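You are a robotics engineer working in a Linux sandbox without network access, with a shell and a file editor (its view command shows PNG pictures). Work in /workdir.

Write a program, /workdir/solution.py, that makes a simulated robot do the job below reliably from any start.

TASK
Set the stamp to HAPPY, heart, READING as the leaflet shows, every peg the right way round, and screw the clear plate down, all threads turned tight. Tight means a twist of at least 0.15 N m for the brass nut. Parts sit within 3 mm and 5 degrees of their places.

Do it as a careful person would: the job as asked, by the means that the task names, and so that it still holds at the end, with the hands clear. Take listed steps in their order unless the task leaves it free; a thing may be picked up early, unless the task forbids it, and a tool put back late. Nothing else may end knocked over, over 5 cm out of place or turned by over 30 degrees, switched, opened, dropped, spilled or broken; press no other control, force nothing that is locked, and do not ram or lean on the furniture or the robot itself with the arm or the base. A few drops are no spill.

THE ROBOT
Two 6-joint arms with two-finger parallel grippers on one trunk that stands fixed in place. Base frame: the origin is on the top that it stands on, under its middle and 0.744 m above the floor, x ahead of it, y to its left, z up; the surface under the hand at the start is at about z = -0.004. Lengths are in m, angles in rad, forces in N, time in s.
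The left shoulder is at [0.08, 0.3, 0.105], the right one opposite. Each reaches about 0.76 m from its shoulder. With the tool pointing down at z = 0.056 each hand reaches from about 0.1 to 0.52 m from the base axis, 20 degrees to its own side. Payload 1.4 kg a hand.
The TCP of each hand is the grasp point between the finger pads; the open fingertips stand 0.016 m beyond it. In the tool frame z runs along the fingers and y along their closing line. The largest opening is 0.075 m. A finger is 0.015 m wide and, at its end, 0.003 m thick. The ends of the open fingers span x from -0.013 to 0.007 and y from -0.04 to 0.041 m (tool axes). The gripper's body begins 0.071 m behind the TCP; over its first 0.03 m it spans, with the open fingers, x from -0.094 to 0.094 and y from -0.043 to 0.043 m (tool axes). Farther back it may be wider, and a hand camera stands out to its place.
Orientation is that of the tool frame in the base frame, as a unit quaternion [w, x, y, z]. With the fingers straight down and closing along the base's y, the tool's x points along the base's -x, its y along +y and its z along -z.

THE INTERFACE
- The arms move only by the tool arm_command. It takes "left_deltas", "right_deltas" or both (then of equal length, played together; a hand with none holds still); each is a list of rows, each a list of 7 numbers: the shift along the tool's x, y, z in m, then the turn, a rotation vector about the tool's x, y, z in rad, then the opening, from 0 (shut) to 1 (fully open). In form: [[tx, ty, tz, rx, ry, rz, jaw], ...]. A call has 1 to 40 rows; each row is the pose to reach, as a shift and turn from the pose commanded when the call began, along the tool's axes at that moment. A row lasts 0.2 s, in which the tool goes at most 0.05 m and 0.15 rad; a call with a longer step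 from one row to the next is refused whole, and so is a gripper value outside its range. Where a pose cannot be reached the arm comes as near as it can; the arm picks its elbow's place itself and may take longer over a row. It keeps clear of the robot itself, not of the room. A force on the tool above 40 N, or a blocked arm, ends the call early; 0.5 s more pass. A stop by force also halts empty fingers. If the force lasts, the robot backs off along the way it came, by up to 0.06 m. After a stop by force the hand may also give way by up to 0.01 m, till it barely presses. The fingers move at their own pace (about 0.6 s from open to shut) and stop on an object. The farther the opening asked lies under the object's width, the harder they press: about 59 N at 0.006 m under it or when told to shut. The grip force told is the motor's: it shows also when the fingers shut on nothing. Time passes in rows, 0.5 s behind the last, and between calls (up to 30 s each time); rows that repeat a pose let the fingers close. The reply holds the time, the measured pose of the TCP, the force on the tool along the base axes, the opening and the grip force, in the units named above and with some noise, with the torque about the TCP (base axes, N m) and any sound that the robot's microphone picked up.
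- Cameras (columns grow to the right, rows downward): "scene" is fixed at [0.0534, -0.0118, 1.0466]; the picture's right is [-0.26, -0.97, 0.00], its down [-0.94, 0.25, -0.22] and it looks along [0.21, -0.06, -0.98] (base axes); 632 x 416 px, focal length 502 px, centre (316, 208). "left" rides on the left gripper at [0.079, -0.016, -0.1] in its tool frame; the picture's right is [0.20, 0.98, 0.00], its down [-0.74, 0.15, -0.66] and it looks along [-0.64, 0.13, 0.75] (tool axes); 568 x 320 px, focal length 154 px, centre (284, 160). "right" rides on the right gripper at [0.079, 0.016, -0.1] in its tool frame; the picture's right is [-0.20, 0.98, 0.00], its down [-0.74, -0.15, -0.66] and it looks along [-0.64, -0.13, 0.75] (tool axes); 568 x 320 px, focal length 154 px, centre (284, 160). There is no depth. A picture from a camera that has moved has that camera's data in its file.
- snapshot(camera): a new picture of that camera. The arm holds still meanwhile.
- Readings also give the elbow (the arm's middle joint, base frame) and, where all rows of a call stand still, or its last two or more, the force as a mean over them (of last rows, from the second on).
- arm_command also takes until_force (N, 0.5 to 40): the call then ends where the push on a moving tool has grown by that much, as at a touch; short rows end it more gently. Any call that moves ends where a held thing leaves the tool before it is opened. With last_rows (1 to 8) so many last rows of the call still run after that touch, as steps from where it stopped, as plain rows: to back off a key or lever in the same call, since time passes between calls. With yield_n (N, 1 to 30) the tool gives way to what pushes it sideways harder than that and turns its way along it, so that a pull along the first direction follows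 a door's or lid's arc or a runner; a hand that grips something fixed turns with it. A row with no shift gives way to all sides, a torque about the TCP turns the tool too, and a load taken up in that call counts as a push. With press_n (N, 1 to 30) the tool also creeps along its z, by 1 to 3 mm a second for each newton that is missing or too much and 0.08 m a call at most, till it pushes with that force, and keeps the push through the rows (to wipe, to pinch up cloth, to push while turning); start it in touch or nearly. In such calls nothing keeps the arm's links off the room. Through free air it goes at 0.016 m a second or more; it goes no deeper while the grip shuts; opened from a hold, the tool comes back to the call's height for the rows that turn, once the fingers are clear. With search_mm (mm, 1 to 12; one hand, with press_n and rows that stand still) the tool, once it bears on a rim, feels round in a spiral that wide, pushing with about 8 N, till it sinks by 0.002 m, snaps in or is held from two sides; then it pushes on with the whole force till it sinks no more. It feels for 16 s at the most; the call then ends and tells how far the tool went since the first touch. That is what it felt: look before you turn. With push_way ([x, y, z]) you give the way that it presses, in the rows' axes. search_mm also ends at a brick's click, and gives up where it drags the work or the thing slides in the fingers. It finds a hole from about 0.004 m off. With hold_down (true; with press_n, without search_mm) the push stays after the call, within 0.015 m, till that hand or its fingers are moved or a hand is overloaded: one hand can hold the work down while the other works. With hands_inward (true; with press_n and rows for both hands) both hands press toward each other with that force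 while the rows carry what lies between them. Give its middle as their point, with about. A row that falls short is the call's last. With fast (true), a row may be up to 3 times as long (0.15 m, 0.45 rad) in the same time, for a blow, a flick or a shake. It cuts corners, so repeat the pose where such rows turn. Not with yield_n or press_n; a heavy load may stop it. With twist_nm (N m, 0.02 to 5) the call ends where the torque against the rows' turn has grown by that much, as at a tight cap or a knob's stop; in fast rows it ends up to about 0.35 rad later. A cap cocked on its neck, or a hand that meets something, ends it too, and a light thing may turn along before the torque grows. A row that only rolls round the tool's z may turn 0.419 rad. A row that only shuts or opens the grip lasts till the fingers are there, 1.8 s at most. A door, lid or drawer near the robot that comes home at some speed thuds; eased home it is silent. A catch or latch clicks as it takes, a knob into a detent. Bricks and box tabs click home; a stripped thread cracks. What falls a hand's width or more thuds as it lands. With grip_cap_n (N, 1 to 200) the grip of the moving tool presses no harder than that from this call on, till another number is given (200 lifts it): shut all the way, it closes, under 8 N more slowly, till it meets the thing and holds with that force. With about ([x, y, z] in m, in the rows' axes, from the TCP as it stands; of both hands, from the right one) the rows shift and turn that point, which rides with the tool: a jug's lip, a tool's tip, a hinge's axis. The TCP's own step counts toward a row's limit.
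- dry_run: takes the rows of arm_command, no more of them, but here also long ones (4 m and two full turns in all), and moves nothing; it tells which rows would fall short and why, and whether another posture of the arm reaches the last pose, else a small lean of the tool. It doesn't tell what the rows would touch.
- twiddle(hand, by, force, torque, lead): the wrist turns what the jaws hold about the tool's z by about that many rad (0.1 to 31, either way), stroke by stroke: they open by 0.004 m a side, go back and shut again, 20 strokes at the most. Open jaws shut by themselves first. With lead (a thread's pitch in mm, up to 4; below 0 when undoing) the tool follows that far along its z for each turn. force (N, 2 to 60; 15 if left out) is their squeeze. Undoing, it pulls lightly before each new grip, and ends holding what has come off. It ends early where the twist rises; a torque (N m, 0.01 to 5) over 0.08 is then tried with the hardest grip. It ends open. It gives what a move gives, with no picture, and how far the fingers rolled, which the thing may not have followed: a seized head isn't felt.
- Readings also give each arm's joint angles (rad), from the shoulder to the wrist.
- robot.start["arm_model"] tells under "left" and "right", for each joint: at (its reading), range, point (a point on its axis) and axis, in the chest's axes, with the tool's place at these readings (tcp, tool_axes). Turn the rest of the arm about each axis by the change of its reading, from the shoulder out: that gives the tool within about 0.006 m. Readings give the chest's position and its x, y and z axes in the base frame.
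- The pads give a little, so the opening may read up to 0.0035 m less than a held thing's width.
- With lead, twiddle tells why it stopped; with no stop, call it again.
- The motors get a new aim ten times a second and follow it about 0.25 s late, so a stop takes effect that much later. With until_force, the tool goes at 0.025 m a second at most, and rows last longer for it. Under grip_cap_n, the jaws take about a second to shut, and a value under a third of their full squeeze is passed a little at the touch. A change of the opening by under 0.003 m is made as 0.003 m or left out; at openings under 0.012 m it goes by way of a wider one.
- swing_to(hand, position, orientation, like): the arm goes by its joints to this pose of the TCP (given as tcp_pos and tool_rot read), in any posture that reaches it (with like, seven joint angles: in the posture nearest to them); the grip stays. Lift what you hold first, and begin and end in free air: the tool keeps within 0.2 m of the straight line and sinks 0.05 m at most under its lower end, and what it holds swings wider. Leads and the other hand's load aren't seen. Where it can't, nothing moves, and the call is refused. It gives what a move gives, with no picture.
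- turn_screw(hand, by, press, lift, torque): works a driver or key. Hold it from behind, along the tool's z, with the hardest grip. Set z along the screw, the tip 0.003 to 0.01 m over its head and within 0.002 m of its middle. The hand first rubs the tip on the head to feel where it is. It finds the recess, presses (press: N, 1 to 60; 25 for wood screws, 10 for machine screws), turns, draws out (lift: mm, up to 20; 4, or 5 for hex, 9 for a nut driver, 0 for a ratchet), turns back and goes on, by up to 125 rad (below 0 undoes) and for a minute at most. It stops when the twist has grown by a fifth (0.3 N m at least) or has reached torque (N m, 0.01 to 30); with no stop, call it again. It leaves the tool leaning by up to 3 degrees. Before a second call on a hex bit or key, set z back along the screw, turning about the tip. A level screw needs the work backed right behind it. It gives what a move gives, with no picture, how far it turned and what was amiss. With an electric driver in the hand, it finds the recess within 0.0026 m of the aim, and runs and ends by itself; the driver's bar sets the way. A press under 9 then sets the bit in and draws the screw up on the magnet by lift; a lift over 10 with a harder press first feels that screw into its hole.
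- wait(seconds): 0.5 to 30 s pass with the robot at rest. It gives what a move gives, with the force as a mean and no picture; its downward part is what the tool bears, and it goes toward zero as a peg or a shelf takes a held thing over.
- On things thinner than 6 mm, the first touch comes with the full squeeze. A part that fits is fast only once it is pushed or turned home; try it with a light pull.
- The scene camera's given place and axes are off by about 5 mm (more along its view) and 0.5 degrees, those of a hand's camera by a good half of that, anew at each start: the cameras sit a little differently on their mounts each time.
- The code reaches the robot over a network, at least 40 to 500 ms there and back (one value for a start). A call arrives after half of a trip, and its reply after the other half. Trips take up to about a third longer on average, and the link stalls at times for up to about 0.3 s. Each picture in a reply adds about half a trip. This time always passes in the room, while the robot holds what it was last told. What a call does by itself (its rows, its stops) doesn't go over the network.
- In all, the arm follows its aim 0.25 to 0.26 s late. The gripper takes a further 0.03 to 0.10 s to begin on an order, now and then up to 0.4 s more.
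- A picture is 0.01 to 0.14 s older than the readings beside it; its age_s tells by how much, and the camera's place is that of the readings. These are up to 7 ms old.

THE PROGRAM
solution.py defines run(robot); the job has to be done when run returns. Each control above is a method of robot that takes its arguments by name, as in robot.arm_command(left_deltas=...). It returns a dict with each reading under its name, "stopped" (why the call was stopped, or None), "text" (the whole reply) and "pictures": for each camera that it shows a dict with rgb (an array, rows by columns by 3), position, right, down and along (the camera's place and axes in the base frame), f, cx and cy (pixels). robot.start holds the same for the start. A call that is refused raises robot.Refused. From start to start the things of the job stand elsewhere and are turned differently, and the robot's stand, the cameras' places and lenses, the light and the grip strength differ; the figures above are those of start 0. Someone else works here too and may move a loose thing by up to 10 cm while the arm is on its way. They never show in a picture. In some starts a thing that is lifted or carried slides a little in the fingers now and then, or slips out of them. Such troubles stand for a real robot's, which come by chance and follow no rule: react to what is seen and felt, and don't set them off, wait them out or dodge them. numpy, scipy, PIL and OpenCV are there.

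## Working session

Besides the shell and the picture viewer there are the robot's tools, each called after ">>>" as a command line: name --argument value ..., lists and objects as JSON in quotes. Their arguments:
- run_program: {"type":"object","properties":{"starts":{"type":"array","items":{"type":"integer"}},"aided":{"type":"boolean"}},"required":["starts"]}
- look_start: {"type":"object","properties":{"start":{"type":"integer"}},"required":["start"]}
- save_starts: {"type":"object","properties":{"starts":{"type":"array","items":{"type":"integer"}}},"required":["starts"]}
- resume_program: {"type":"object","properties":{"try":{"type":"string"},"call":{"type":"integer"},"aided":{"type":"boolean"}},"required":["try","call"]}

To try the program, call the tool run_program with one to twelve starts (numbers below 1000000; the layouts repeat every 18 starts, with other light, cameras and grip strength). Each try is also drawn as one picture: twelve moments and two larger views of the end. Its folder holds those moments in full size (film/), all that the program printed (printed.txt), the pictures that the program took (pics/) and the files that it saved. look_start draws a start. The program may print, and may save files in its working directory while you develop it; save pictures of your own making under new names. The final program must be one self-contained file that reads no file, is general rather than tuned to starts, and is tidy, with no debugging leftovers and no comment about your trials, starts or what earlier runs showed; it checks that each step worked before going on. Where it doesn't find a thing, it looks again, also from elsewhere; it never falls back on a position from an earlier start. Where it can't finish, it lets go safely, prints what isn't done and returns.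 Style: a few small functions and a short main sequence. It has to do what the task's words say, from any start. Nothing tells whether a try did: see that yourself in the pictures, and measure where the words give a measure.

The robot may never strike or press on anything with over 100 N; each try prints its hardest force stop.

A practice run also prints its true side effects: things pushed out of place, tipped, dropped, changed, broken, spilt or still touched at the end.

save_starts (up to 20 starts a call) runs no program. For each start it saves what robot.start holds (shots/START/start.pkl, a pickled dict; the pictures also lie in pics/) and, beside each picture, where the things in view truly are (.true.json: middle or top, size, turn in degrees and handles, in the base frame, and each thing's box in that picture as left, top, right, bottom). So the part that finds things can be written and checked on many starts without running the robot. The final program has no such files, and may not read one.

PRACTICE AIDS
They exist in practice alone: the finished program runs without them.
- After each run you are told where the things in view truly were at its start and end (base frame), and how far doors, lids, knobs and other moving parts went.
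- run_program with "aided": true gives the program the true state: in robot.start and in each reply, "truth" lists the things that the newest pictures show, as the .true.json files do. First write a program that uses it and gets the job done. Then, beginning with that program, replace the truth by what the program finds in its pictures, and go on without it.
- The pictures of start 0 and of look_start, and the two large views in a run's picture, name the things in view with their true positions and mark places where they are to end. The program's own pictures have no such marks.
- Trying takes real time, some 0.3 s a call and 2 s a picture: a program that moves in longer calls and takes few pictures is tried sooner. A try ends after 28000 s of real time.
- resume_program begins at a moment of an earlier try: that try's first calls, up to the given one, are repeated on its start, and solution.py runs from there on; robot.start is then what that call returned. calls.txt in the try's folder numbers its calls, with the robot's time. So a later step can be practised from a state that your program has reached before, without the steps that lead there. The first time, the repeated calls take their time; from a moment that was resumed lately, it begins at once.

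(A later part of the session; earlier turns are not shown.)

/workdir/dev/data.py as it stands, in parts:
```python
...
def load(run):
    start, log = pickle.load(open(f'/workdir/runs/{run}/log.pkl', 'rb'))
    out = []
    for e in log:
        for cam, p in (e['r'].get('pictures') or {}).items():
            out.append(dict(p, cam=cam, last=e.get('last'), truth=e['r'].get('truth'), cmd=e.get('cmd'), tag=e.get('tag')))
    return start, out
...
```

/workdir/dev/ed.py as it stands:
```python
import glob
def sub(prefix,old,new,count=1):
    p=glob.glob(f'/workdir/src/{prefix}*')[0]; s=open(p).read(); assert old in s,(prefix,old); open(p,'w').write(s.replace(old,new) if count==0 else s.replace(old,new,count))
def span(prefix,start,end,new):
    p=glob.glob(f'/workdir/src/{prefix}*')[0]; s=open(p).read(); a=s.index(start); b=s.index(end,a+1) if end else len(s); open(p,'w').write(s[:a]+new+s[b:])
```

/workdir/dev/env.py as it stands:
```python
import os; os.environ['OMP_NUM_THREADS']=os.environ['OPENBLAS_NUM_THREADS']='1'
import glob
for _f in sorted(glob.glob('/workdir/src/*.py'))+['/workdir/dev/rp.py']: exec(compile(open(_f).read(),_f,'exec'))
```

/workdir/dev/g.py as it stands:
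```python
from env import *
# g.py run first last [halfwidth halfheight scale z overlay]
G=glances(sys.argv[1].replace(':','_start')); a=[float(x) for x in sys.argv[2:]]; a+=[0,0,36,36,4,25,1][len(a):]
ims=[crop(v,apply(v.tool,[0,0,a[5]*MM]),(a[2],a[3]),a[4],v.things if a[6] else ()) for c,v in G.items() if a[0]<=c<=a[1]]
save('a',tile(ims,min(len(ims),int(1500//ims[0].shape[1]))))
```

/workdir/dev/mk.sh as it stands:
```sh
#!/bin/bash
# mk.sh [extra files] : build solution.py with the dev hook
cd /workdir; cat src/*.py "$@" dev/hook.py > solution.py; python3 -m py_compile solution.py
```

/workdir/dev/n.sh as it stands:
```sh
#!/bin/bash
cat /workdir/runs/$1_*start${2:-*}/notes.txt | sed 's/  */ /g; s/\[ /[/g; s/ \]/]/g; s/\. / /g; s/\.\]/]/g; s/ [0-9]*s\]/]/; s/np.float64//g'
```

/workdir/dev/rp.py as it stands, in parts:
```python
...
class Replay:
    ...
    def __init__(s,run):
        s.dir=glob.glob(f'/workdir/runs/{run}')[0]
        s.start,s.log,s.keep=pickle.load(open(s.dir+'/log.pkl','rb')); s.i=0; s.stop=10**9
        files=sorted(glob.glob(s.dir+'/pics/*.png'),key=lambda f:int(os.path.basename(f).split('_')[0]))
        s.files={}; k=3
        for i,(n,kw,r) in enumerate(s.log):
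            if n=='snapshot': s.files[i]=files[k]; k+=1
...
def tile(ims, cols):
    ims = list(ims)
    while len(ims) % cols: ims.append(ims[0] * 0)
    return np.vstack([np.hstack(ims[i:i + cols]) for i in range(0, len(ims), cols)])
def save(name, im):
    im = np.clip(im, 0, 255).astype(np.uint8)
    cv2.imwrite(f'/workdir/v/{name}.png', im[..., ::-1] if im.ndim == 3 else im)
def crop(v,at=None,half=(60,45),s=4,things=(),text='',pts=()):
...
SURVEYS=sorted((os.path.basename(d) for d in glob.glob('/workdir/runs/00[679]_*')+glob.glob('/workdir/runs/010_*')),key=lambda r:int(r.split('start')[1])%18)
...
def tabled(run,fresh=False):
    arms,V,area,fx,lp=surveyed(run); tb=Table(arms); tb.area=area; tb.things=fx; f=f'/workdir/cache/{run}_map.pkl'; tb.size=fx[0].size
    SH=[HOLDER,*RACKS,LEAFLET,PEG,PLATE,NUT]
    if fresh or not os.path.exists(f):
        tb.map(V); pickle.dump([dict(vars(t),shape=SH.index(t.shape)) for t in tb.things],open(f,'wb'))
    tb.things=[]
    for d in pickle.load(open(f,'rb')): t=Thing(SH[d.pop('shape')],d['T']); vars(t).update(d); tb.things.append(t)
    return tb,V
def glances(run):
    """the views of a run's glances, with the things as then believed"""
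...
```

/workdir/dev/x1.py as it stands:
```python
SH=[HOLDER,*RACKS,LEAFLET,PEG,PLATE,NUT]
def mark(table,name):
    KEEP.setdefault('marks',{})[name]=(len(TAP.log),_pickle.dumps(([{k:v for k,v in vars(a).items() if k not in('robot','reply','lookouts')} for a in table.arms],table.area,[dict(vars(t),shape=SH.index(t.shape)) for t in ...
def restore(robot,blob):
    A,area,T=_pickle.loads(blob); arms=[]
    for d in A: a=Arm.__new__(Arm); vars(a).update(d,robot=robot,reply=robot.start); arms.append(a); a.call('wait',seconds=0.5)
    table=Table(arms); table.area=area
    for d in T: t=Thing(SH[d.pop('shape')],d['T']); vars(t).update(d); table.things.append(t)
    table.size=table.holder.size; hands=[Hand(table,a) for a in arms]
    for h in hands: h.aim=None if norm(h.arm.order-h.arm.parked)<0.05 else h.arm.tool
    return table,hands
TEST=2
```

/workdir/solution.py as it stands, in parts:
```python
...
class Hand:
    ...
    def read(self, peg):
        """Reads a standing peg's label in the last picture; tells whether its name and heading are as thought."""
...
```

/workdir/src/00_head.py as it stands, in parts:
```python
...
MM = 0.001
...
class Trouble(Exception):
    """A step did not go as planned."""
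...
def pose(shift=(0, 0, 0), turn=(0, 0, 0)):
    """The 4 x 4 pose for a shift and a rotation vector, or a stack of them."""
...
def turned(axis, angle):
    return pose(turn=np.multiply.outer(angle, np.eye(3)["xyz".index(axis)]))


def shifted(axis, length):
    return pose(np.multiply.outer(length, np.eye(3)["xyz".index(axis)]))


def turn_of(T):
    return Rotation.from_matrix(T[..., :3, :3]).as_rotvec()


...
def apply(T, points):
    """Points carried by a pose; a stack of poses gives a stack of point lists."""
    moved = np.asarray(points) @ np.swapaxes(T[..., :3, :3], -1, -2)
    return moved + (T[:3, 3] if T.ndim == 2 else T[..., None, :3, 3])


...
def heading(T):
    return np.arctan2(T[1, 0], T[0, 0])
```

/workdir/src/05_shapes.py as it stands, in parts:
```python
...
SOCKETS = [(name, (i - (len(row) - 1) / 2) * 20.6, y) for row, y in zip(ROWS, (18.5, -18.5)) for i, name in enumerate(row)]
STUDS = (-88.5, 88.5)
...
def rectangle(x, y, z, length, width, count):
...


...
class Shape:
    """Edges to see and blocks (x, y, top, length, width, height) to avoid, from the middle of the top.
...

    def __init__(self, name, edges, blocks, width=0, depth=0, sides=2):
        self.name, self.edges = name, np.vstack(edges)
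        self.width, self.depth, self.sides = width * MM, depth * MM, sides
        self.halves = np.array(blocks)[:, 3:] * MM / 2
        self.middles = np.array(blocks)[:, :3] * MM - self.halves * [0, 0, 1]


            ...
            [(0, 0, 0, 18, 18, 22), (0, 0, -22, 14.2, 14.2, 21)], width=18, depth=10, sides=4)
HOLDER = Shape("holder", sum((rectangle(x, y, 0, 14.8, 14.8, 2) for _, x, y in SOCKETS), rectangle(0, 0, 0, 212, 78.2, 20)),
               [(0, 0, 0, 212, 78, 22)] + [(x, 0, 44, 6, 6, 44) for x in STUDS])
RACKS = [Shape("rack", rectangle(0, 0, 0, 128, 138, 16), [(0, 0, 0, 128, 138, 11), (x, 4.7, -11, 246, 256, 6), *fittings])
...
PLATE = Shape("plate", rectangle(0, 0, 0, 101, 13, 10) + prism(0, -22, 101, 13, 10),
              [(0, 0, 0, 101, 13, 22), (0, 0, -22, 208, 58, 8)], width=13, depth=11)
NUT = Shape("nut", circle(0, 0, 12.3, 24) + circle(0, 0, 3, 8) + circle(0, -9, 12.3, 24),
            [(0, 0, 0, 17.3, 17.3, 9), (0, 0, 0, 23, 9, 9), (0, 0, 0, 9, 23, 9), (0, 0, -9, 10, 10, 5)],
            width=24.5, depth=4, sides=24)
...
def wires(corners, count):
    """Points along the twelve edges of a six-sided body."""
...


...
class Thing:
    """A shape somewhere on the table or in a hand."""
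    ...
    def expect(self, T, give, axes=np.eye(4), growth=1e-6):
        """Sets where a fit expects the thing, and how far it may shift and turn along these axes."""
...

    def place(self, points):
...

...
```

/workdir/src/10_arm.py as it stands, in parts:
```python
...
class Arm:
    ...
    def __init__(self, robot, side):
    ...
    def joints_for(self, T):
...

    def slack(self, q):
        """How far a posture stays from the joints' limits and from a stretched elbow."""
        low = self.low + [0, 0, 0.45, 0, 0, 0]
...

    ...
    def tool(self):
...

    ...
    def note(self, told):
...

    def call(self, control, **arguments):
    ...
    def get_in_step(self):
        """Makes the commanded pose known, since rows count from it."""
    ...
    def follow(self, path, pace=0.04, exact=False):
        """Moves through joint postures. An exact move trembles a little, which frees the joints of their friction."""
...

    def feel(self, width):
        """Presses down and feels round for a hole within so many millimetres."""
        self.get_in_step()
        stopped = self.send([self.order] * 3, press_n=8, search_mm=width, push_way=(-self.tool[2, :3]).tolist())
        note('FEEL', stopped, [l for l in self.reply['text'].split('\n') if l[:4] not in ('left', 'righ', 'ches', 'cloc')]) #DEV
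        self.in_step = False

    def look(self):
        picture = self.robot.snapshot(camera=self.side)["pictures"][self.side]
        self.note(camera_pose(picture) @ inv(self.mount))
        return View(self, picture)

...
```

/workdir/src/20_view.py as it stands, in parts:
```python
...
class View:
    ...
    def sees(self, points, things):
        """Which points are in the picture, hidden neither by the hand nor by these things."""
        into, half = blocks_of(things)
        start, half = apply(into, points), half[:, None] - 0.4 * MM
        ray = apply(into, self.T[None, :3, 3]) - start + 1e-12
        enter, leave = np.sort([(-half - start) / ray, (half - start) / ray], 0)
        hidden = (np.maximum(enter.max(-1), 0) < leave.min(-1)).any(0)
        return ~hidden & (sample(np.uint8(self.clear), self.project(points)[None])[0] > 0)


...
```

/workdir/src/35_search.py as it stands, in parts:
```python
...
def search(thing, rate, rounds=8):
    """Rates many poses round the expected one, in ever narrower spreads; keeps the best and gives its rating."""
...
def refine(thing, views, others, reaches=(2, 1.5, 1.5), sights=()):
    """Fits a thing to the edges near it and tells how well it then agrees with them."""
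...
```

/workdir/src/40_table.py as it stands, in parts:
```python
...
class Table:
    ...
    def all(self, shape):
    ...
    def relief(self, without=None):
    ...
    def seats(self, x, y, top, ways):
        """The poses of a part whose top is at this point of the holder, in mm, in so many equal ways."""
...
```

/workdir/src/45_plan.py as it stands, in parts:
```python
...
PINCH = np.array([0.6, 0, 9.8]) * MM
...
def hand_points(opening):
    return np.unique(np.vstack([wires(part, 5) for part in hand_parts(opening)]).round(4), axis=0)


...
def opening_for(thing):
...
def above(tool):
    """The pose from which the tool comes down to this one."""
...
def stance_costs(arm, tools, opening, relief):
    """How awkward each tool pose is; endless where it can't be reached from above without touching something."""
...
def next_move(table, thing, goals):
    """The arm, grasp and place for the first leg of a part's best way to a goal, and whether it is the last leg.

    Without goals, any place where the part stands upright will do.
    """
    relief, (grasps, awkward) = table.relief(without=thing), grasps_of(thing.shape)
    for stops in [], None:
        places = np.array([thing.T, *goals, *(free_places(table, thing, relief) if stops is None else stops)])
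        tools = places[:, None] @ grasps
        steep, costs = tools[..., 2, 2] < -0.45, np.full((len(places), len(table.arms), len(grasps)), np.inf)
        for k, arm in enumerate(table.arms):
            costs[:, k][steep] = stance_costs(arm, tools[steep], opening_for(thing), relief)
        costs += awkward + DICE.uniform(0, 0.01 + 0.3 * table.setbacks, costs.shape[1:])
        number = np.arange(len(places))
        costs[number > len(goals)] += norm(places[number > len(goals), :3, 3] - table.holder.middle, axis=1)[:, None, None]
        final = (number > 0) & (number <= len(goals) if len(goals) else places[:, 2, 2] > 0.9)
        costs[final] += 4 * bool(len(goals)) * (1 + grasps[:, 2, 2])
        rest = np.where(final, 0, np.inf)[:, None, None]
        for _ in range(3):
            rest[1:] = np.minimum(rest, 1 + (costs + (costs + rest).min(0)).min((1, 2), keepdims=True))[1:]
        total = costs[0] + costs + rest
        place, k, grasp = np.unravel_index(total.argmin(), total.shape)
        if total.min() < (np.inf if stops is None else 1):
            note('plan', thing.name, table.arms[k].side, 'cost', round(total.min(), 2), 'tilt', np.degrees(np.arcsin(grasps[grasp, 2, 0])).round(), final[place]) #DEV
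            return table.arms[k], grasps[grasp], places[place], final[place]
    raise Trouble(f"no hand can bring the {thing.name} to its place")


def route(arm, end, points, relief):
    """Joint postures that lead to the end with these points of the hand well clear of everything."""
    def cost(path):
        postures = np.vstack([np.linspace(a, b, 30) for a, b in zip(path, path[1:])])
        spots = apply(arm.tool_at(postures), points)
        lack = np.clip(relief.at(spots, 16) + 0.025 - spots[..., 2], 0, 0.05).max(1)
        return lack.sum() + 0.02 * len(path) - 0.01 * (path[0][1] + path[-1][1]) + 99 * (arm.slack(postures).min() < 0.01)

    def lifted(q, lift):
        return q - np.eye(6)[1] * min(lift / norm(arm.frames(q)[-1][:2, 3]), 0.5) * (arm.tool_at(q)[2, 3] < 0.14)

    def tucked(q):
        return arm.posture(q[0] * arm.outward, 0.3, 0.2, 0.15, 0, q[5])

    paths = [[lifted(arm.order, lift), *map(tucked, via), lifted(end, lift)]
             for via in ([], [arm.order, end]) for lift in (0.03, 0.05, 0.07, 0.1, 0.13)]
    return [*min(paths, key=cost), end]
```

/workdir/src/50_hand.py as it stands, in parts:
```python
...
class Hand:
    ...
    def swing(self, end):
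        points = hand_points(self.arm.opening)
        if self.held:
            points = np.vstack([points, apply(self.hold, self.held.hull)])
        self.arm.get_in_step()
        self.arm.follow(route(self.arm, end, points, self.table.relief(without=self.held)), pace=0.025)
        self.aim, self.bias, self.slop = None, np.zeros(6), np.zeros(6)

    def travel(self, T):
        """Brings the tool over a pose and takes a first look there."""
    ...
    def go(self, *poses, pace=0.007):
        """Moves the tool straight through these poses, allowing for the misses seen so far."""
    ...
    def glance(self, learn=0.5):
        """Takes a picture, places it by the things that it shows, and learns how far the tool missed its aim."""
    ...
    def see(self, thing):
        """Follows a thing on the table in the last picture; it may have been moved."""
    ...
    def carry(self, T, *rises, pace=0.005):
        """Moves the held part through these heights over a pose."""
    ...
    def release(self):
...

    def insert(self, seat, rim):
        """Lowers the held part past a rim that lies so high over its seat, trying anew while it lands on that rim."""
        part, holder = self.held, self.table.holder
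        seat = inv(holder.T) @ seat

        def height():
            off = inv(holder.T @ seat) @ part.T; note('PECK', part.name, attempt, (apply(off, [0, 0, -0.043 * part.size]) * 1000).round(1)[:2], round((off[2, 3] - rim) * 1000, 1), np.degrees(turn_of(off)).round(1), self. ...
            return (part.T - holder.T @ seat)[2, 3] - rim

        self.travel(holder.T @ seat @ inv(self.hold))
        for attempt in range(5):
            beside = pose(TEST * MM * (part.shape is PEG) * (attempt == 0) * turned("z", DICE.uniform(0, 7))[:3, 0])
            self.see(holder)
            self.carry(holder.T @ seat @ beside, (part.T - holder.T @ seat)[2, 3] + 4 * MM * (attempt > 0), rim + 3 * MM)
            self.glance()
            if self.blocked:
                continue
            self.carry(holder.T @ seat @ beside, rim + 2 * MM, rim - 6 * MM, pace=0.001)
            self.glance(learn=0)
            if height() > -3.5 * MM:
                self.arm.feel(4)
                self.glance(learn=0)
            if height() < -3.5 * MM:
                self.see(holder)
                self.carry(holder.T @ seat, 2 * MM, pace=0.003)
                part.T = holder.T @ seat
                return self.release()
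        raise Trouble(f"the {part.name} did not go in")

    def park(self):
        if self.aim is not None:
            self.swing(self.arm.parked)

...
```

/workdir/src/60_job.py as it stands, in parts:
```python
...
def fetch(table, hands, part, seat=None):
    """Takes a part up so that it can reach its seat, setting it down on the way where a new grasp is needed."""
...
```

View /workdir/v/a.png

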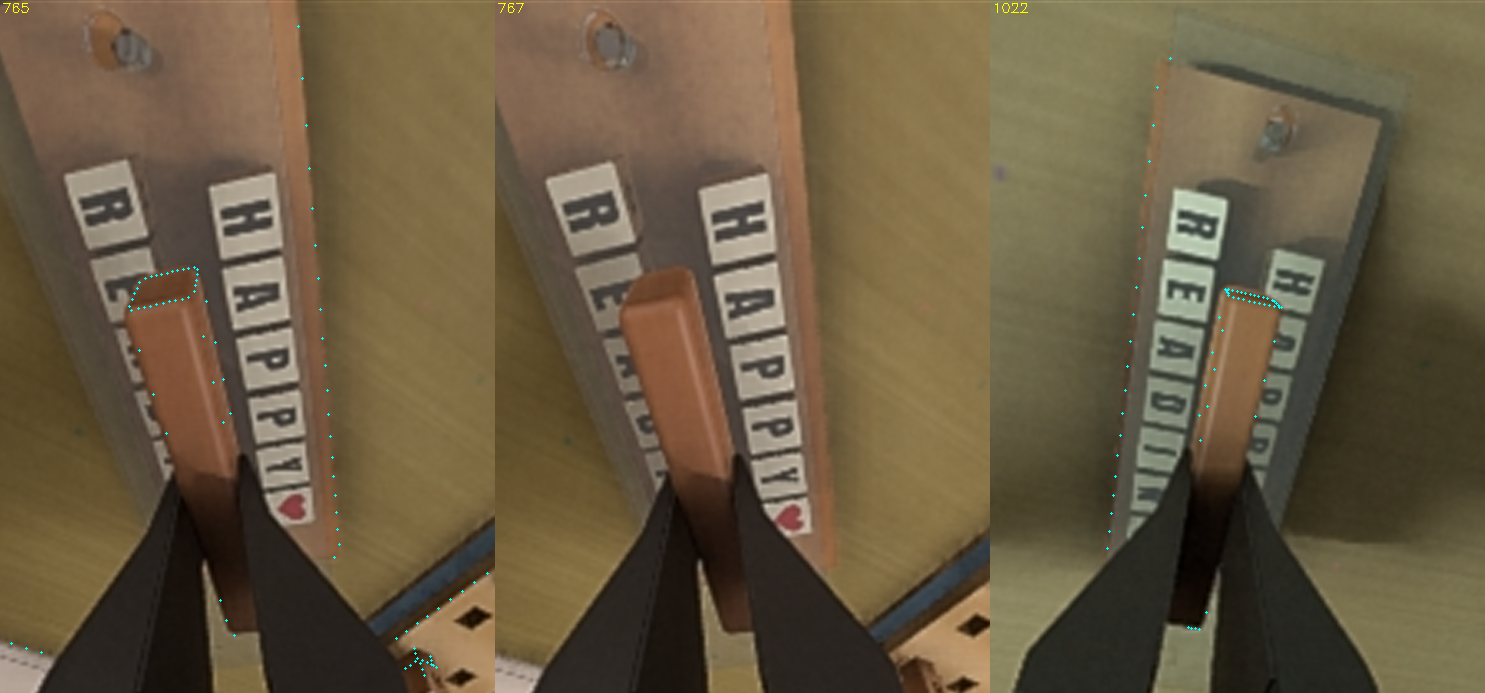

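```bash
cd /workdir/dev && cat > /tmp/e.py <<'EOF'
import sys; sys.path.insert(0,'/workdir/dev')
from ed import *
span('10','    def feel(','    def look(','')
sub('05','''    def __init__(self, name, edges, blocks, width=0, depth=0, sides=2):
        self.name, self.edges = name, np.vstack(edges)
''','''    def __init__(self, name, edges, blocks, clear_blocks=(), width=0, depth=0, sides=2):
        self.name, self.edges, self.opaque = name, np.vstack(edges), len(blocks)
        blocks = np.array([*blocks, *clear_blocks])
''')
sub('05','np.array(blocks)[:, 3:]','blocks[:, 3:]'); sub('05','np.array(blocks)[:, :3]','blocks[:, :3]')
sub('05','[(0, 0, 0, 101, 13, 22), (0, 0, -22, 208, 58, 8)]','[(0, 0, 0, 101, 13, 22)], [(0, 0, -22, 208, 58, 8)]')
sub('05','self.name, self.edges, self.opaque = name, np.vstack(edges), len(blocks)','self.name, self.edges, self.opaque = name, np.vstack(edges), [True] * len(blocks) + [False] * len(clear_blocks)')
sub('20','''leave.min(-1)).any(0)''','''leave.min(-1))[sum((thing.shape.opaque for thing in things), [])].any(0)''')
sub('05','(x, 0, 44, 6, 6, 44)','(x, 0, 44, 8, 8, 44)')
sub('45','wires(part, 5)','wires(part, 7)')
sub('50','''        self.arm.get_in_step()
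        self.arm.follow(route''','''        self.arm.in_step = False
        self.arm.get_in_step()
        self.arm.follow(route''')
span('50','    def insert(','    def park(','''    def insert(self, seat, rim):
        """Lowers the held part past a rim that lies so high over its seat, trying round about while it lands on that rim."""
        part, holder = self.held, self.table.holder
        seat = inv(holder.T) @ seat
        self.travel(holder.T @ seat @ inv(self.hold))
        for attempt in range(12):
            self.see(holder)
            spot = holder.T @ seat @ pose(MM * np.sqrt(max(attempt - 1, 0)) * turned("z", 2.4 * attempt)[:3, 0] * [1.1, 0.6, 0])
            self.carry(spot, (part.T - spot)[2, 3] + 4 * MM * (attempt > 0), rim + 3 * MM)
            self.glance()
            if self.blocked:
                self.go(above(spot @ inv(self.hold)))
                self.glance(learn=1)
                continue
            self.carry(spot, rim + 2 * MM, rim - 6 * MM, pace=0.001)
            self.glance(learn=0)
            off = inv(holder.T @ seat) @ part.T; note('PECK', part.name, attempt, (apply(off, [0, 0, -0.043 * part.size]) * 1000).round(1)[:2], round((off[2, 3] - rim) * 1000, 1), np.degrees(turn_of(off)).round(1), self.arm.reply[self.arm.side + '_force']) #DEV
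            if (part.T - spot)[2, 3] < rim - 3.2 * MM:
                self.see(holder)
                self.carry(holder.T @ seat, 2 * MM, pace=0.003)
                part.T = holder.T @ seat
                return self.release()
        raise Trouble(f"the {part.name} did not go in")

''')
EOF
python3 /tmp/e.py; sed -i '/^TEST/d' x1.py; cat > rs.sh <<'EOF'
#!/bin/bash
# rs.sh run mark file : build a solution that resumes at a mark
cd /workdir; python3 - $1 $2 <<'PY'
import pickle,sys,glob
n,b=pickle.load(open(glob.glob('runs/'+sys.argv[1].replace(':','_*start'))[0]+'/log.pkl','rb'))[2]['marks'][sys.argv[2]]
import base64; open('/tmp/blob.py','w').write(f'import base64\nBLOB=base64.b64decode({base64.b64encode(b)!r})\n'); print('call',n)
PY
dev/mk.sh dev/x1.py /tmp/blob.py $3
EOF
cat > d5.py <<'EOF'
from env import *
for run in SURVEYS:
    tb,V=tabled(run); out=''
    for x in STUDS:
        S=tb.seats(x,0,58,72); out+=f' | {S[0,:2,3].round(2)}'
        for a in tb.arms:
            r=[]
            for tilt in 0,-12,12,-25,25:
                T=S@shifted('z',-NUT.depth)@turned('y',np.pi+np.radians(tilt))@pose(-PINCH)
                r.append(int(5*(np.minimum(a.slack(a.joints_for(T)),a.slack(a.joints_for(shifted('z',-0.014)@T)))>0.03).sum()))
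            out+=f' {a.side[0]}{norm(S[0,:2,3]-a.base[:2,3]):.2f}:{r[0]},{max(r[1:3])},{max(r[3:])}'
    print(int(run.split('start')[1])%18,out)
EOF
python3 d5.py
```

```text
0  | [ 0.2  -0.08] l0.40:245,235,215 r0.26:250,260,215 | [ 0.38 -0.04] l0.46:85,205,185 r0.41:210,235,195
1  | [0.37 0.04] l0.41:240,230,200 r0.46:100,210,180 | [0.2  0.04] l0.29:250,260,220 r0.37:245,235,215
2  | [ 0.45 -0.04] l0.52:0,0,100 r0.47:105,220,190 | [ 0.29 -0.06] l0.42:140,225,190 r0.33:245,260,215
3  | [ 0.32 -0.02] l0.41:245,235,215 r0.39:245,235,215 | [ 0.44 -0.13] l0.57:0,0,5 r0.41:200,235,200
4  | [ 0.42 -0.02] l0.48:35,140,165 r0.46:145,235,195 | [ 0.27 -0.07] l0.43:230,235,205 r0.31:245,260,215
5  | [ 0.38 -0.01] l0.45:120,230,190 r0.43:165,230,195 | [ 0.22 -0.04] l0.37:245,235,220 r0.31:245,260,215
6  | [ 0.48 -0.32] l0.75:0,0,0 r0.42:245,230,200 | [ 0.31 -0.26] l0.62:0,0,0 r0.25:250,260,210
7  | [ 0.24 -0.06] l0.41:240,230,215 r0.30:250,260,215 | [ 0.41 -0.03] l0.48:45,155,165 r0.44:205,235,205
8  | [0.47 0.06] l0.48:60,175,175 r0.54:0,0,50 | [0.3  0.05] l0.35:245,255,215 r0.42:245,235,205
9  | [ 0.25 -0.01] l0.36:250,230,220 r0.35:245,255,215 | [0.4  0.03] l0.43:190,230,200 r0.48:55,170,175
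10  | [ 0.21 -0.18] l0.50:0,40,140 r0.19:255,275,295 | [ 0.35 -0.06] l0.46:90,210,185 r0.37:245,235,220
11  | [0.3  0.05] l0.35:245,235,215 r0.42:190,230,195 | [0.47 0.04] l0.48:5,115,155 r0.53:0,5,85
12  | [0.21 0.1 ] l0.25:255,265,260 r0.43:145,230,190 | [0.37 0.09] l0.38:240,230,220 r0.50:0,35,140
13  | [0.31 0.04] l0.36:245,235,220 r0.43:185,230,195 | [ 0.39 -0.1 ] l0.52:0,20,115 r0.39:245,235,210
14  | [ 0.27 -0.03] l0.39:245,235,215 r0.34:245,235,215 | [0.21 0.15] l0.22:255,270,290 r0.47:10,120,160
15  | [ 0.35 -0.02] l0.43:230,235,205 r0.40:240,230,215 | [0.24 0.12] l0.25:250,265,230 r0.46:80,190,175
16  | [ 0.4 -0. ] l0.45:115,225,190 r0.45:110,215,185 | [0.28 0.11] l0.29:250,260,220 r0.47:60,170,170
17  | [0.37 0.11] l0.36:245,235,215 r0.51:0,35,130 | [ 0.34 -0.05] l0.45:155,235,195 r0.37:245,230,220
```

```bash
cd /workdir && cat > dev/x3.py <<'EOF'
def extra(r): return [l for l in r['text'].split('\n') if l[:4] not in ('left', 'righ', 'ches')]
def run(robot):
    table,hands=restore(robot,BLOB)
    nut=table.all(NUT)[0]
    hand,seat=fetch(table,hands,nut,(88.5,0,58,24)); a=hand.arm
    hand.travel(seat@inv(hand.hold)); rel=inv(table.holder.T)@seat; hand.see(table.holder); seat=table.holder.T@rel
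    def show(w): print(w,((inv(seat)@hand.view.tool@hand.hold)[:3,3]*1000).round(1),a.reply[a.side+'_force'],a.reply[a.side+'_ft_torque'],a.width)
    for r in 4,3: hand.carry(seat,r*MM); hand.glance(); show(r)
    hand.carry(seat,2*MM,-4*MM,pace=0.001); hand.glance(0); show('down')
    mark(table,'down'); hand.held=None; nut.T=seat
    for i in range(4):
        r=a.call('twiddle',hand=a.side,by=6.3,force=15,torque=0.25,lead=1); print(extra(r)); hand.glance(0); show(i)
EOF
dev/rs.sh 017:1 plate dev/x3.py
```

```text
bash: dev/rs.sh: Permission denied
```

>>> resume_program --try "017_start1" --call 582

```text
start 1: the program ran to its end; ended at 1464 s after 0 calls; force stops 0; side effects: none; picture: runs/018_start1/film.png
truly, at the start (base frame, m): stamp holder middle [0.286, 0.042, 0.025], turned 180.0 degrees; letter a peg middle [0.347, 0.283, 0.02], turned -89.0 degrees; letter a peg middle [0.348, 0.244, 0.02], turned -89.0 degrees; letter d peg middle [0.304, 0.282, 0.02], turned -89.0 degrees; letter e peg middle [0.336, 0.145, 0.002], turned 113.0 degrees; letter g peg middle [0.306, 0.204, 0.02], turned -89.0 degrees; letter h peg middle [0.261, 0.281, 0.02], turned -89.0 degrees; letter i peg middle [0.181, 0.207, 0.014], turned -88.0 degrees; letter n peg middle [0.385, -0.131, 0.014], turned -76.0 degrees; letter p peg middle [0.381, -0.298, 0.02], turned -77.0 degrees; letter p peg middle [0.318, -0.178, 0.02], turned -88.0 degrees; letter r peg middle [0.319, -0.217, 0.02], turned -88.0 degrees; letter y peg middle [0.24, -0.255, 0.02], turned -125.0 degrees; heart peg middle [0.224, -0.212, 0.02], turned 25.0 degrees; press plate middle [0.418, 0.31, 0.014], turned -95.0 degrees; brass nut middle [0.238, -0.352, 0.006],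 turned -119.0 degrees
truly, at the end (base frame, m): stamp holder middle [0.283, 0.043, 0.025], turned 180.0 degrees; letter a peg middle [0.313, 0.026, 0.016], turned 180.0 degrees; letter a peg middle [0.303, 0.061, 0.016], turned 180.0 degrees; letter d peg middle [0.284, 0.061, 0.016], turned 179.0 degrees; letter e peg middle [0.323, 0.061, 0.016], turned 180.0 degrees; letter g peg middle [0.224, 0.061, 0.016], turned 180.0 degrees; letter h peg middle [0.333, 0.025, 0.016], turned -180.0 degrees; letter i peg middle [0.264, 0.061, 0.016], turned 1.0 degrees; letter n peg middle [0.244, 0.061, 0.016], turned 0.0 degrees; letter p peg middle [0.274, 0.026, 0.016], turned -179.0 degrees; letter p peg middle [0.294, 0.026, 0.016], turned 180.0 degrees; letter r peg middle [0.343, 0.061, 0.016], turned -179.0 degrees; letter y peg middle [0.254, 0.026, 0.016], turned 180.0 degrees; heart peg middle [0.235, 0.026, 0.016], turned 180.0 degrees; press plate middle [0.283, 0.043, 0.051], turned 180.0 degrees; brass nut middle [0.238, -0.352, 0.006], turned -119.0 degrees
Traceback (most recent call last):
  File "solution.py", line 1558, in run
    try: _run(TAP)
         ~~~~^^^^^
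  File "solution.py", line 1502, in run
    table = Table([Arm(robot, side) for side in ("left", "right")])
                   ~~~^^^^^^^^^^^^^
  File "solution.py", line 250, in __init__
    self.mount = inv(tool) @ camera_pose(robot.start["pictures"][side])
                                         ~~~~~~~~~~~~~~~~~~~~~~~^^^^^^
KeyError: 'right'
```

```bash
cd /workdir; ls runs | tail -1; dev/n.sh 018 | sed 's/slop.*//' | head -22; cd dev; python3 g.py '018*' 0 99 37 37 4 20 1
```

```text
018_start1
[0] cpu 0Traceback (most recent call last):
  File "/workdir/dev/g.py", line 3, in <module>
    G=glances(sys.argv[1].replace(':','_start')); a=[float(x) for x in sys.argv[2:]]; a+=[0,0,36,36,4,25,1][len(a):]
  File "/workdir/dev/rp.py", line 111, in glances
    R,arms,V=all_views(run); out={}; SH={s.name:s for s in (HOLDER,LEAFLET,PEG,PLATE,NUT)}
             ~~~~~~~~~^^^^^
  File "/workdir/dev/rp.py", line 25, in all_views
    R=Replay(run); arms={s:Arm(R,s) for s in ('left','right')}; V=[]
                           ~~~^^^^^
  File "/workdir/src/10_arm.py", line 26, in __init__
    self.mount = inv(tool) @ camera_pose(robot.start["pictures"][side])
                                         ~~~~~~~~~~~~~~~~~~~~~~~^^^^^^
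KeyError: 'right'
```

View /workdir/v/a.png

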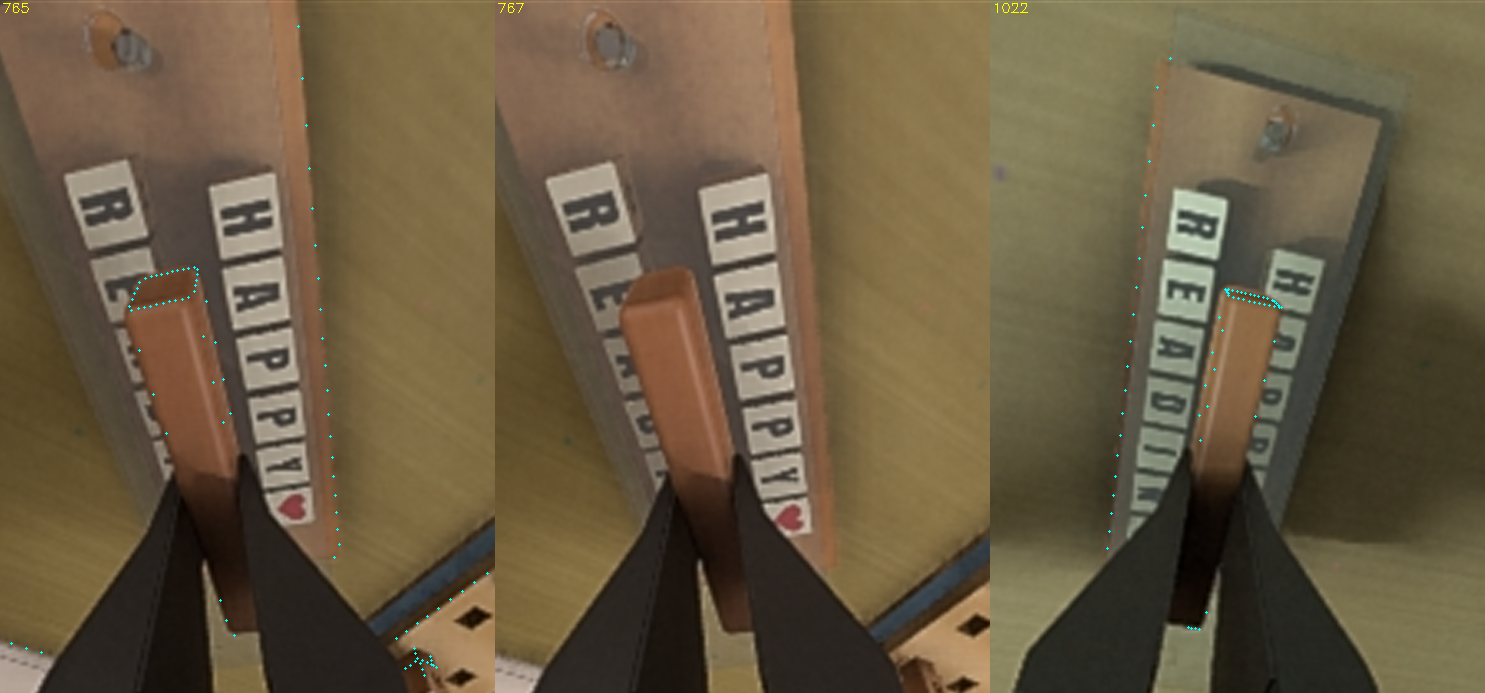

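```bash
cd /workdir && chmod +x dev/rs.sh && ls runs/018_start1/pics && python3 - <<'EOF'
s=open('/workdir/dev/rp.py').read()
s=s.replace("""        s.files={}; k=3
""","""        s.files={}; k=len(files)-sum(n=='snapshot' for n,_,_ in s.log)
        if 'parent' in s.keep: s.start=Replay(s.keep['parent']).start
""")
open('/workdir/dev/rp.py','w').write(s)
s=open('/workdir/dev/rs.sh').read()
s=s.replace("BLOB=","PARENT={sys.argv[1].replace(\":\",\"_start\")!r}\\nBLOB=")
open('/workdir/dev/rs.sh','w').write(s)
s=open('/workdir/dev/x1.py').read()
s=s.replace("    A,area,T=_pickle","    KEEP['parent']=PARENT\n    A,area,T=_pickle")
open('/workdir/dev/x1.py','w').write(s)
EOF
dev/rs.sh 017:1 plate dev/x3.py && grep -c PARENT solution.py
```

```text
641_left.json
641_left.png
call 582
2
```

>>> resume_program --try "017_start1" --call 582

```text
start 1: the program ran to its end; ended at 1771 s after 31 calls; force stops 0; side effects: stamp lid is still touched; picture: runs/019_start1/film.png
truly, at the start (base frame, m): stamp holder middle [0.286, 0.042, 0.025], turned 180.0 degrees; letter a peg middle [0.347, 0.283, 0.02], turned -89.0 degrees; letter a peg middle [0.348, 0.244, 0.02], turned -89.0 degrees; letter d peg middle [0.304, 0.282, 0.02], turned -89.0 degrees; letter e peg middle [0.336, 0.145, 0.002], turned 113.0 degrees; letter g peg middle [0.306, 0.204, 0.02], turned -89.0 degrees; letter h peg middle [0.261, 0.281, 0.02], turned -89.0 degrees; letter i peg middle [0.181, 0.207, 0.014], turned -88.0 degrees; letter n peg middle [0.385, -0.131, 0.014], turned -76.0 degrees; letter p peg middle [0.381, -0.298, 0.02], turned -77.0 degrees; letter p peg middle [0.318, -0.178, 0.02], turned -88.0 degrees; letter r peg middle [0.319, -0.217, 0.02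], turned -88.0 degrees; letter y peg middle [0.24, -0.255, 0.02], turned -125.0 degrees; heart peg middle [0.224, -0.212, 0.02], turned 25.0 degrees; press plate middle [0.418, 0.31, 0.014], turned -95.0 degrees; brass nut middle [0.238, -0.352, 0.006], turned -119.0 degrees
truly, at the end (base frame, m): stamp holder middle [0.271, 0.012, 0.025], turned 155.0 degrees; letter a peg middle [0.29, -0.017, 0.016], turned 155.0 degrees; letter a peg middle [0.296, 0.019, 0.016], turned 155.0 degrees; letter d peg middle [0.279, 0.028, 0.016], turned 155.0 degrees; letter e peg middle [0.314, 0.011, 0.016], turned 155.0 degrees; letter g peg middle [0.225, 0.052, 0.016], turned 155.0 degrees; letter h peg middle [0.308, -0.025, 0.016], turned 155.0 degrees; letter i peg middle [0.261, 0.036, 0.016], turned -25.0 degrees; letter n peg middle [0.243, 0.044, 0.016], turned -25.0 degrees; letter p peg middle [0.255, 0.0, 0.016], turned 155.0 degrees; letter p peg middle [0.273, -0.009, 0.016], turned 155.0 degrees; letter r peg middle [0.332, 0.003, 0.016], turned 155.0 degrees; letter y peg middle [0.237, 0.008, 0.016], turned 155.0 degrees; heart peg middle [0.219, 0.016, 0.016], turned 155.0 degrees; press plate middle [0.271, 0.012, 0.051], turned 154.0 degrees; brass nut middle [0.206, 0.035, 0.054], turned -48.0 degrees
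4 [2.8 0.7 4.4] [-0.9, -2.3, -1.3] [0.02, -0.03, -0.03] 0.0231
3 [0.7 0.6 2.5] [-0.2, 0.2, 0.2] [-0.03, 0.01, 0.01] 0.0231
down [-0.3  0.4 -0.8] [0.5, 0.5, 0.4] [0.0, -0.03, 0.0] 0.0231
['clock: 1572.7', 'fingers rolled: 3.665', 'strokes: 2', 'stopped: the grip shut on nothing']
0 [-7.4  3.6 -8.5] [0.2, -0.8, 0.1] [-0.05, -0.01, -0.01] 0.0134
['clock: 1635.9', 'fingers rolled: 2.094', 'strokes: 3']
1 [  2.5   2.6 -17.6] [0.7, 0.7, 0.5] [-0.03, 0.02, 0.03] 0.075
['clock: 1716.4', 'fingers rolled: 0.035', 'strokes: 3', 'stopped: the arm has no room for the strokes']
2 [ -2.6   4.  -22.4] [-1.6, 0.8, 1.0] [-0.07, 0.02, 0.1] 0.0565
['clock: 1771.0', 'fingers rolled: 0.297', 'strokes: 3', 'stopped: the arm has no room for the strokes']
3 [ -5.2   4.9 -27.2] [0.2, 0.8, -0.3] [-0.08, 0.0, 0.13] 0.0584
```

```bash
cd /workdir; dev/n.sh 019 | sed 's/slop.*//' | head -22; cd dev; python3 g.py '019*' 0 99 37 37 4 20 1
```

```text
[2] plan nut right cost 0.0 tilt 0.0 True
[8] miss [-0.8 -1 -1 6.2 -1.7 -0.6] 
[8] see nut 0.75 [0 -0 -0]
[10] miss [-1.2 1.1 0.3 -4.4 5.9 -2.5] 
[10] see nut 0.66 [0 0 -0]
[11] grip 0.0231 0.02333877486500198 38.5
[17] miss [-0.6 -1.1 -3.3 -2.6 4.7 3.7] 
[17] held 0.47 [-0.2 0.2 0.1] [1 2 0] 0.0231
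[17] see holder 0.31 [0.2 -1.1 -0]
[19] miss [-0 -2.9 0.4 2.8 -1.7 -2.6] 
[19] held 0.44 [-0.3 0.2 0.1] [0 1 1] 0.0231
[21] miss [0.4 -0.8 -0.6 7.7 3.9 -0.7] 
[21] held 0.48 [-0.2 0.3 0.1] [1 -0 1] 0.0231
[23] miss [0.8 -0 3.2 9.2 -1.5 -3] 
[23] held 0.49 [-0.6 0.1 0] [-0 0 -1] 0.0231
[23] MARK down
[25] miss [3.1 5.3 -4.5 3.4 1.1 -2774.2] 
[27] miss [-0.5 -2.8 -13.6 -25.1 32.5 2687.1] 
[29] miss [2.2 1.7 -18.5 -10 -3.6 2565.7] 
[31] miss [3.8 4.1 -23.2 -10 -9.6 2518.7] 
[31] cpu 2
```

View /workdir/v/a.png

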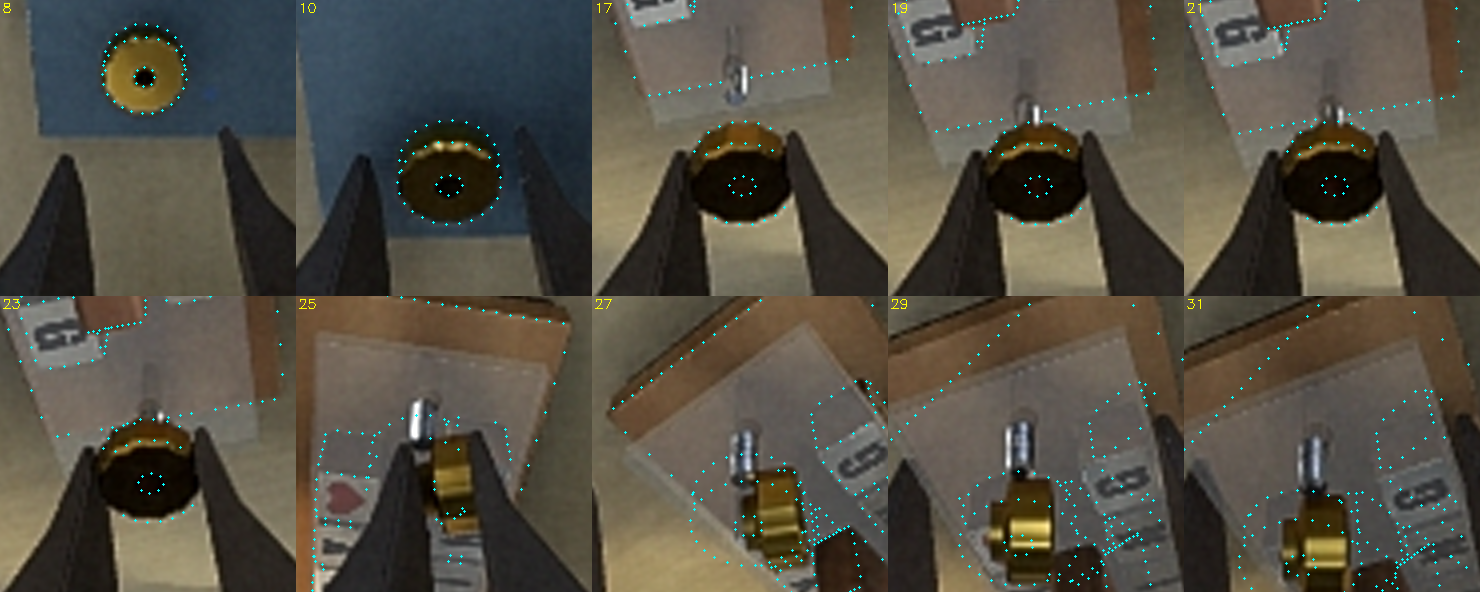

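```bash
cd /workdir/dev; python3 - <<'EOF'
from env import *
G=glances('019*'); ims=[]
for c in 17,23:
    v=G[c]; h=v.things[0]
    pts=lambda h:h.place(np.array([[x,0,z] for x in STUDS for z in (0,30,44)])*MM)
    if c==17: ims.append(crop(v,(275,100),(75,100),3.3,v.things,pts=pts(h)))
    t=Thing(HOLDER,h.T,h.size); t.expect(h.T,[.004,.004,1e-4,.001,.001,.05]); s=search(t,partial(agreement,t,[v],v.things[1:])); s=refine(t,[v],v.things[1:])
    print(c,s,(inv(h.T)@t.T)[:3,3],heading(t.T)-heading(h.T))
    ims.append(crop(v,(275,100),(75,100),3.3,[t,v.held],pts=pts(t)))
save('a',tile(ims,3))
EOF
```

```text
17 0.3211563279661724 [ 0.0109  0.0014 -0.    ] 6.281406125808429
23 0.3844918195248406 [-0.0002  0.0003 -0.0001] 6.280639978836149
```

View /workdir/v/a.png

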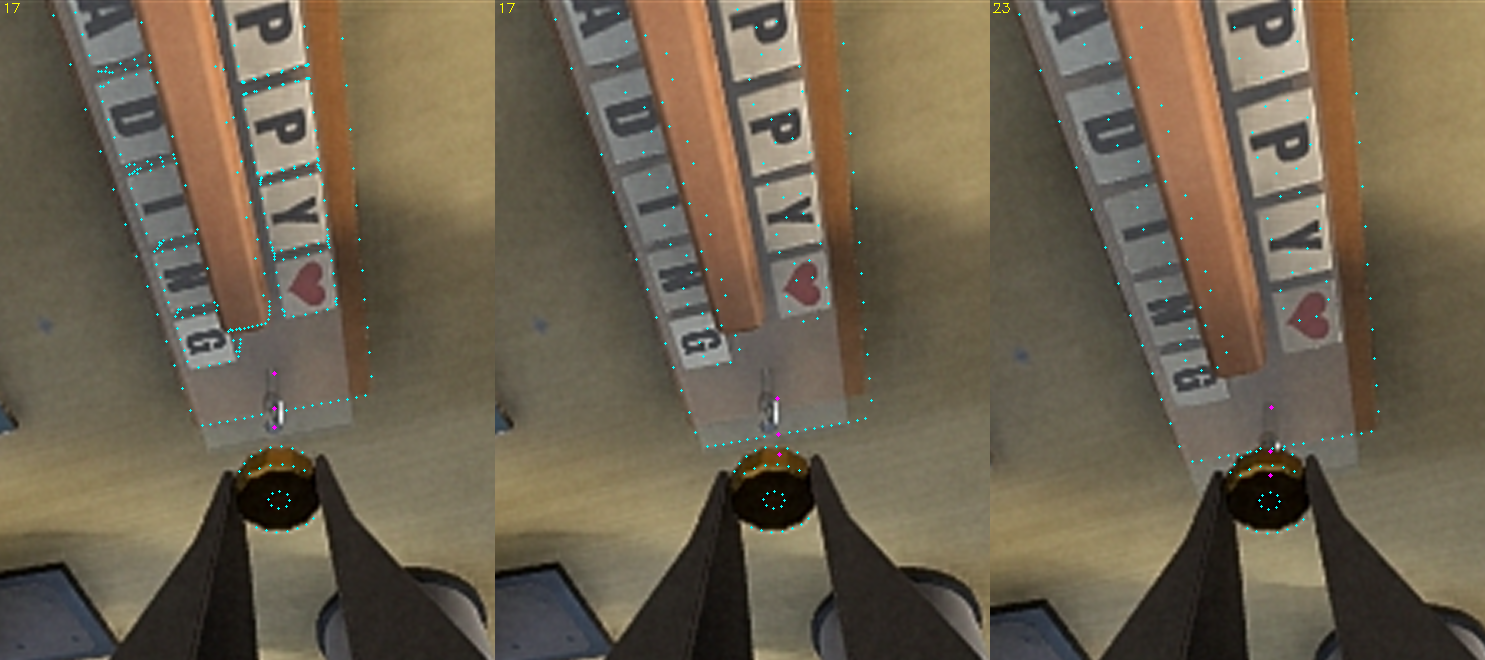

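```bash
cd /workdir && cat > /tmp/e.py <<'EOF'
import sys; sys.path.insert(0,'/workdir/dev')
from ed import *
span('05','HOLDER = Shape','RACKS =','''HOLDER, FULL_HOLDER = (
    Shape("holder", sum((rectangle(x, y, z, side, side, 2) for _, x, y in SOCKETS), rectangle(0, 0, 0, 212, 78.2, 20)),
          [(0, 0, 0, 212, 78, 22)] + [(x, 0, 44, 8, 8, 44) for x in STUDS]) for z, side in ((0, 14.8), (22, 17.8)))
''')
sub('45','''        costs[final] += 4''','''        if thing.shape is NUT and len(goals):
            costs[final] = np.mean([np.roll(costs[final], step, 0) for step in range(-3, 4)], 0)
        costs[final] += 4''')
sub('45','''def route(''','''def stroke_for(table, arm, nut, grasp, seat):
    """The poses of a nut on its stud through the longest clockwise stroke that this grasp allows."""
    poses = seat @ turned("z", -np.arange(120) * np.pi / 30)
    free = np.isfinite(stance_costs(arm, poses @ grasp, opening_for(nut), table.relief(without=nut)))
    runs = np.split(np.arange(120), np.flatnonzero(~free))
    longest = max(runs, key=len)[1:]
    if len(longest) < 5:
        raise Trouble("there is no room to turn the nut")
    return poses[longest]


def route(''')
EOF
python3 /tmp/e.py; sed -i 's/^SH=\[HOLDER,\*RACKS,LEAFLET,PEG,PLATE,NUT\]/SH=[HOLDER,*RACKS,LEAFLET,PEG,PLATE,NUT,FULL_HOLDER]/' dev/x1.py; cat > dev/x3.py <<'EOF'
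def extra(r): return [l for l in r['text'].split('\n') if l[:4] not in ('left', 'righ', 'ches','cloc')]
def run(robot):
    table,hands=restore(robot,BLOB); table.holder.shape=FULL_HOLDER
    nut=table.all(NUT)[0]
    hand,seat=fetch(table,hands,nut,(88.5,0,58,24)); a=hand.arm; H=table.holder
    S=inv(H.T)@stroke_for(table,a,nut,inv(hand.hold),seat); print(len(S)); S=S[2:-2]
    hand.travel(H.T@S[0]@inv(hand.hold)); hand.see(H)
    def show(w,learn=0):
        hand.glance(learn); hand.see(H); print(w,((inv(H.T@S[0])@hand.view.tool@hand.hold)[:3,3]*1000).round(1),a.reply[a.side+'_force'],a.reply[a.side+'_ft_torque'][2],a.width,*extra(a.reply))
    for r in 4,3: hand.carry(H.T@S[0],r*MM); show(r,0.5)
    hand.carry(H.T@S[0],2*MM,-5*MM,pace=0.001); show('down')
    for part in np.array_split(S,4): hand.go(*shifted('z',-5*MM)@H.T@part@inv(hand.hold)); show('turn')
    hand.carry(H.T@S[-1],2*MM); show('pull')
    hand.carry(H.T@S[-1],-2*MM); show('back')
EOF
dev/rs.sh 017:1 plate dev/x3.py
```

```text
call 582
```

>>> resume_program --try "017_start1" --call 582

```text
start 1: the program ran to its end; ended at 1553 s after 35 calls; force stops 0; side effects: stamp nut0 is still touched; picture: runs/020_start1/film.png
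truly, at the start (base frame, m): stamp holder middle [0.286, 0.042, 0.025], turned 180.0 degrees; letter a peg middle [0.347, 0.283, 0.02], turned -89.0 degrees; letter a peg middle [0.348, 0.244, 0.02], turned -89.0 degrees; letter d peg middle [0.304, 0.282, 0.02], turned -89.0 degrees; letter e peg middle [0.336, 0.145, 0.002], turned 113.0 degrees; letter g peg middle [0.306, 0.204, 0.02], turned -89.0 degrees; letter h peg middle [0.261, 0.281, 0.02], turned -89.0 degrees; letter i peg middle [0.181, 0.207, 0.014], turned -88.0 degrees; letter n peg middle [0.385, -0.131, 0.014], turned -76.0 degrees; letter p peg middle [0.381, -0.298, 0.02], turned -77.0 degrees; letter p peg middle [0.318, -0.178, 0.02], turned -88.0 degrees; letter r peg middle [0.319, -0.217, 0.02], turned -88.0 degrees; letter y peg middle [0.24, -0.255, 0.02], turned -125.0 degrees; heart peg middle [0.224, -0.212, 0.02], turned 25.0 degrees; press plate middle [0.418, 0.31, 0.014], turned -95.0 degrees; brass nut middle [0.238, -0.352, 0.006], turned -119.0 degrees
truly, at the end (base frame, m): stamp holder middle [0.283, 0.044, 0.025], turned 180.0 degrees; letter a peg middle [0.312, 0.026, 0.016], turned 179.0 degrees; letter a peg middle [0.303, 0.061, 0.016], turned 180.0 degrees; letter d peg middle [0.283, 0.062, 0.016], turned 179.0 degrees; letter e peg middle [0.323, 0.061, 0.016], turned 180.0 degrees; letter g peg middle [0.224, 0.062, 0.016], turned 180.0 degrees; letter h peg middle [0.332, 0.026, 0.016], turned 180.0 degrees; letter i peg middle [0.264, 0.061, 0.016], turned 1.0 degrees; letter n peg middle [0.244, 0.062, 0.016], turned 0.0 degrees; letter p peg middle [0.273, 0.026, 0.016], turned -179.0 degrees; letter p peg middle [0.293, 0.026, 0.016], turned 180.0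 degrees; letter r peg middle [0.342, 0.061, 0.016], turned -180.0 degrees; letter y peg middle [0.254, 0.026, 0.016], turned 180.0 degrees; heart peg middle [0.234, 0.026, 0.016], turned 180.0 degrees; press plate middle [0.283, 0.044, 0.051], turned 180.0 degrees; brass nut middle [0.199, 0.045, 0.063], turned -83.0 degrees
41
4 [ 2.5 -0.   4.3] [-0.5, -1.3, -1.3] 0.0 0.0231
3 [0.9 0.1 3.5] [0.0, -0.2, -0.4] 0.01 0.0231
down [-2.2 -0.2 -0.2] [-0.1, -2.0, 0.3] 0.02 0.0231
turn [-0.3 -1.2 -5. ] [-0.2, 1.1, 0.5] 0.0 0.0231
turn [-0.5 -0.4 -5.3] [-1.2, -2.8, -2.4] 0.04 0.0231
turn [ 0.4  0.6 -3.9] [-0.3, -1.5, -1.1] -0.04 0.0231
turn [ 0.5  0.4 -4.9] [0.7, 2.6, 0.8] 0.0 0.0231
pull [1.2 0.1 2.4] [1.6, 2.2, 1.2] 0.02 0.0231
back [ 0.3 -0.  -1.9] [0.8, 1.5, 0.5] -0.01 0.0231
```

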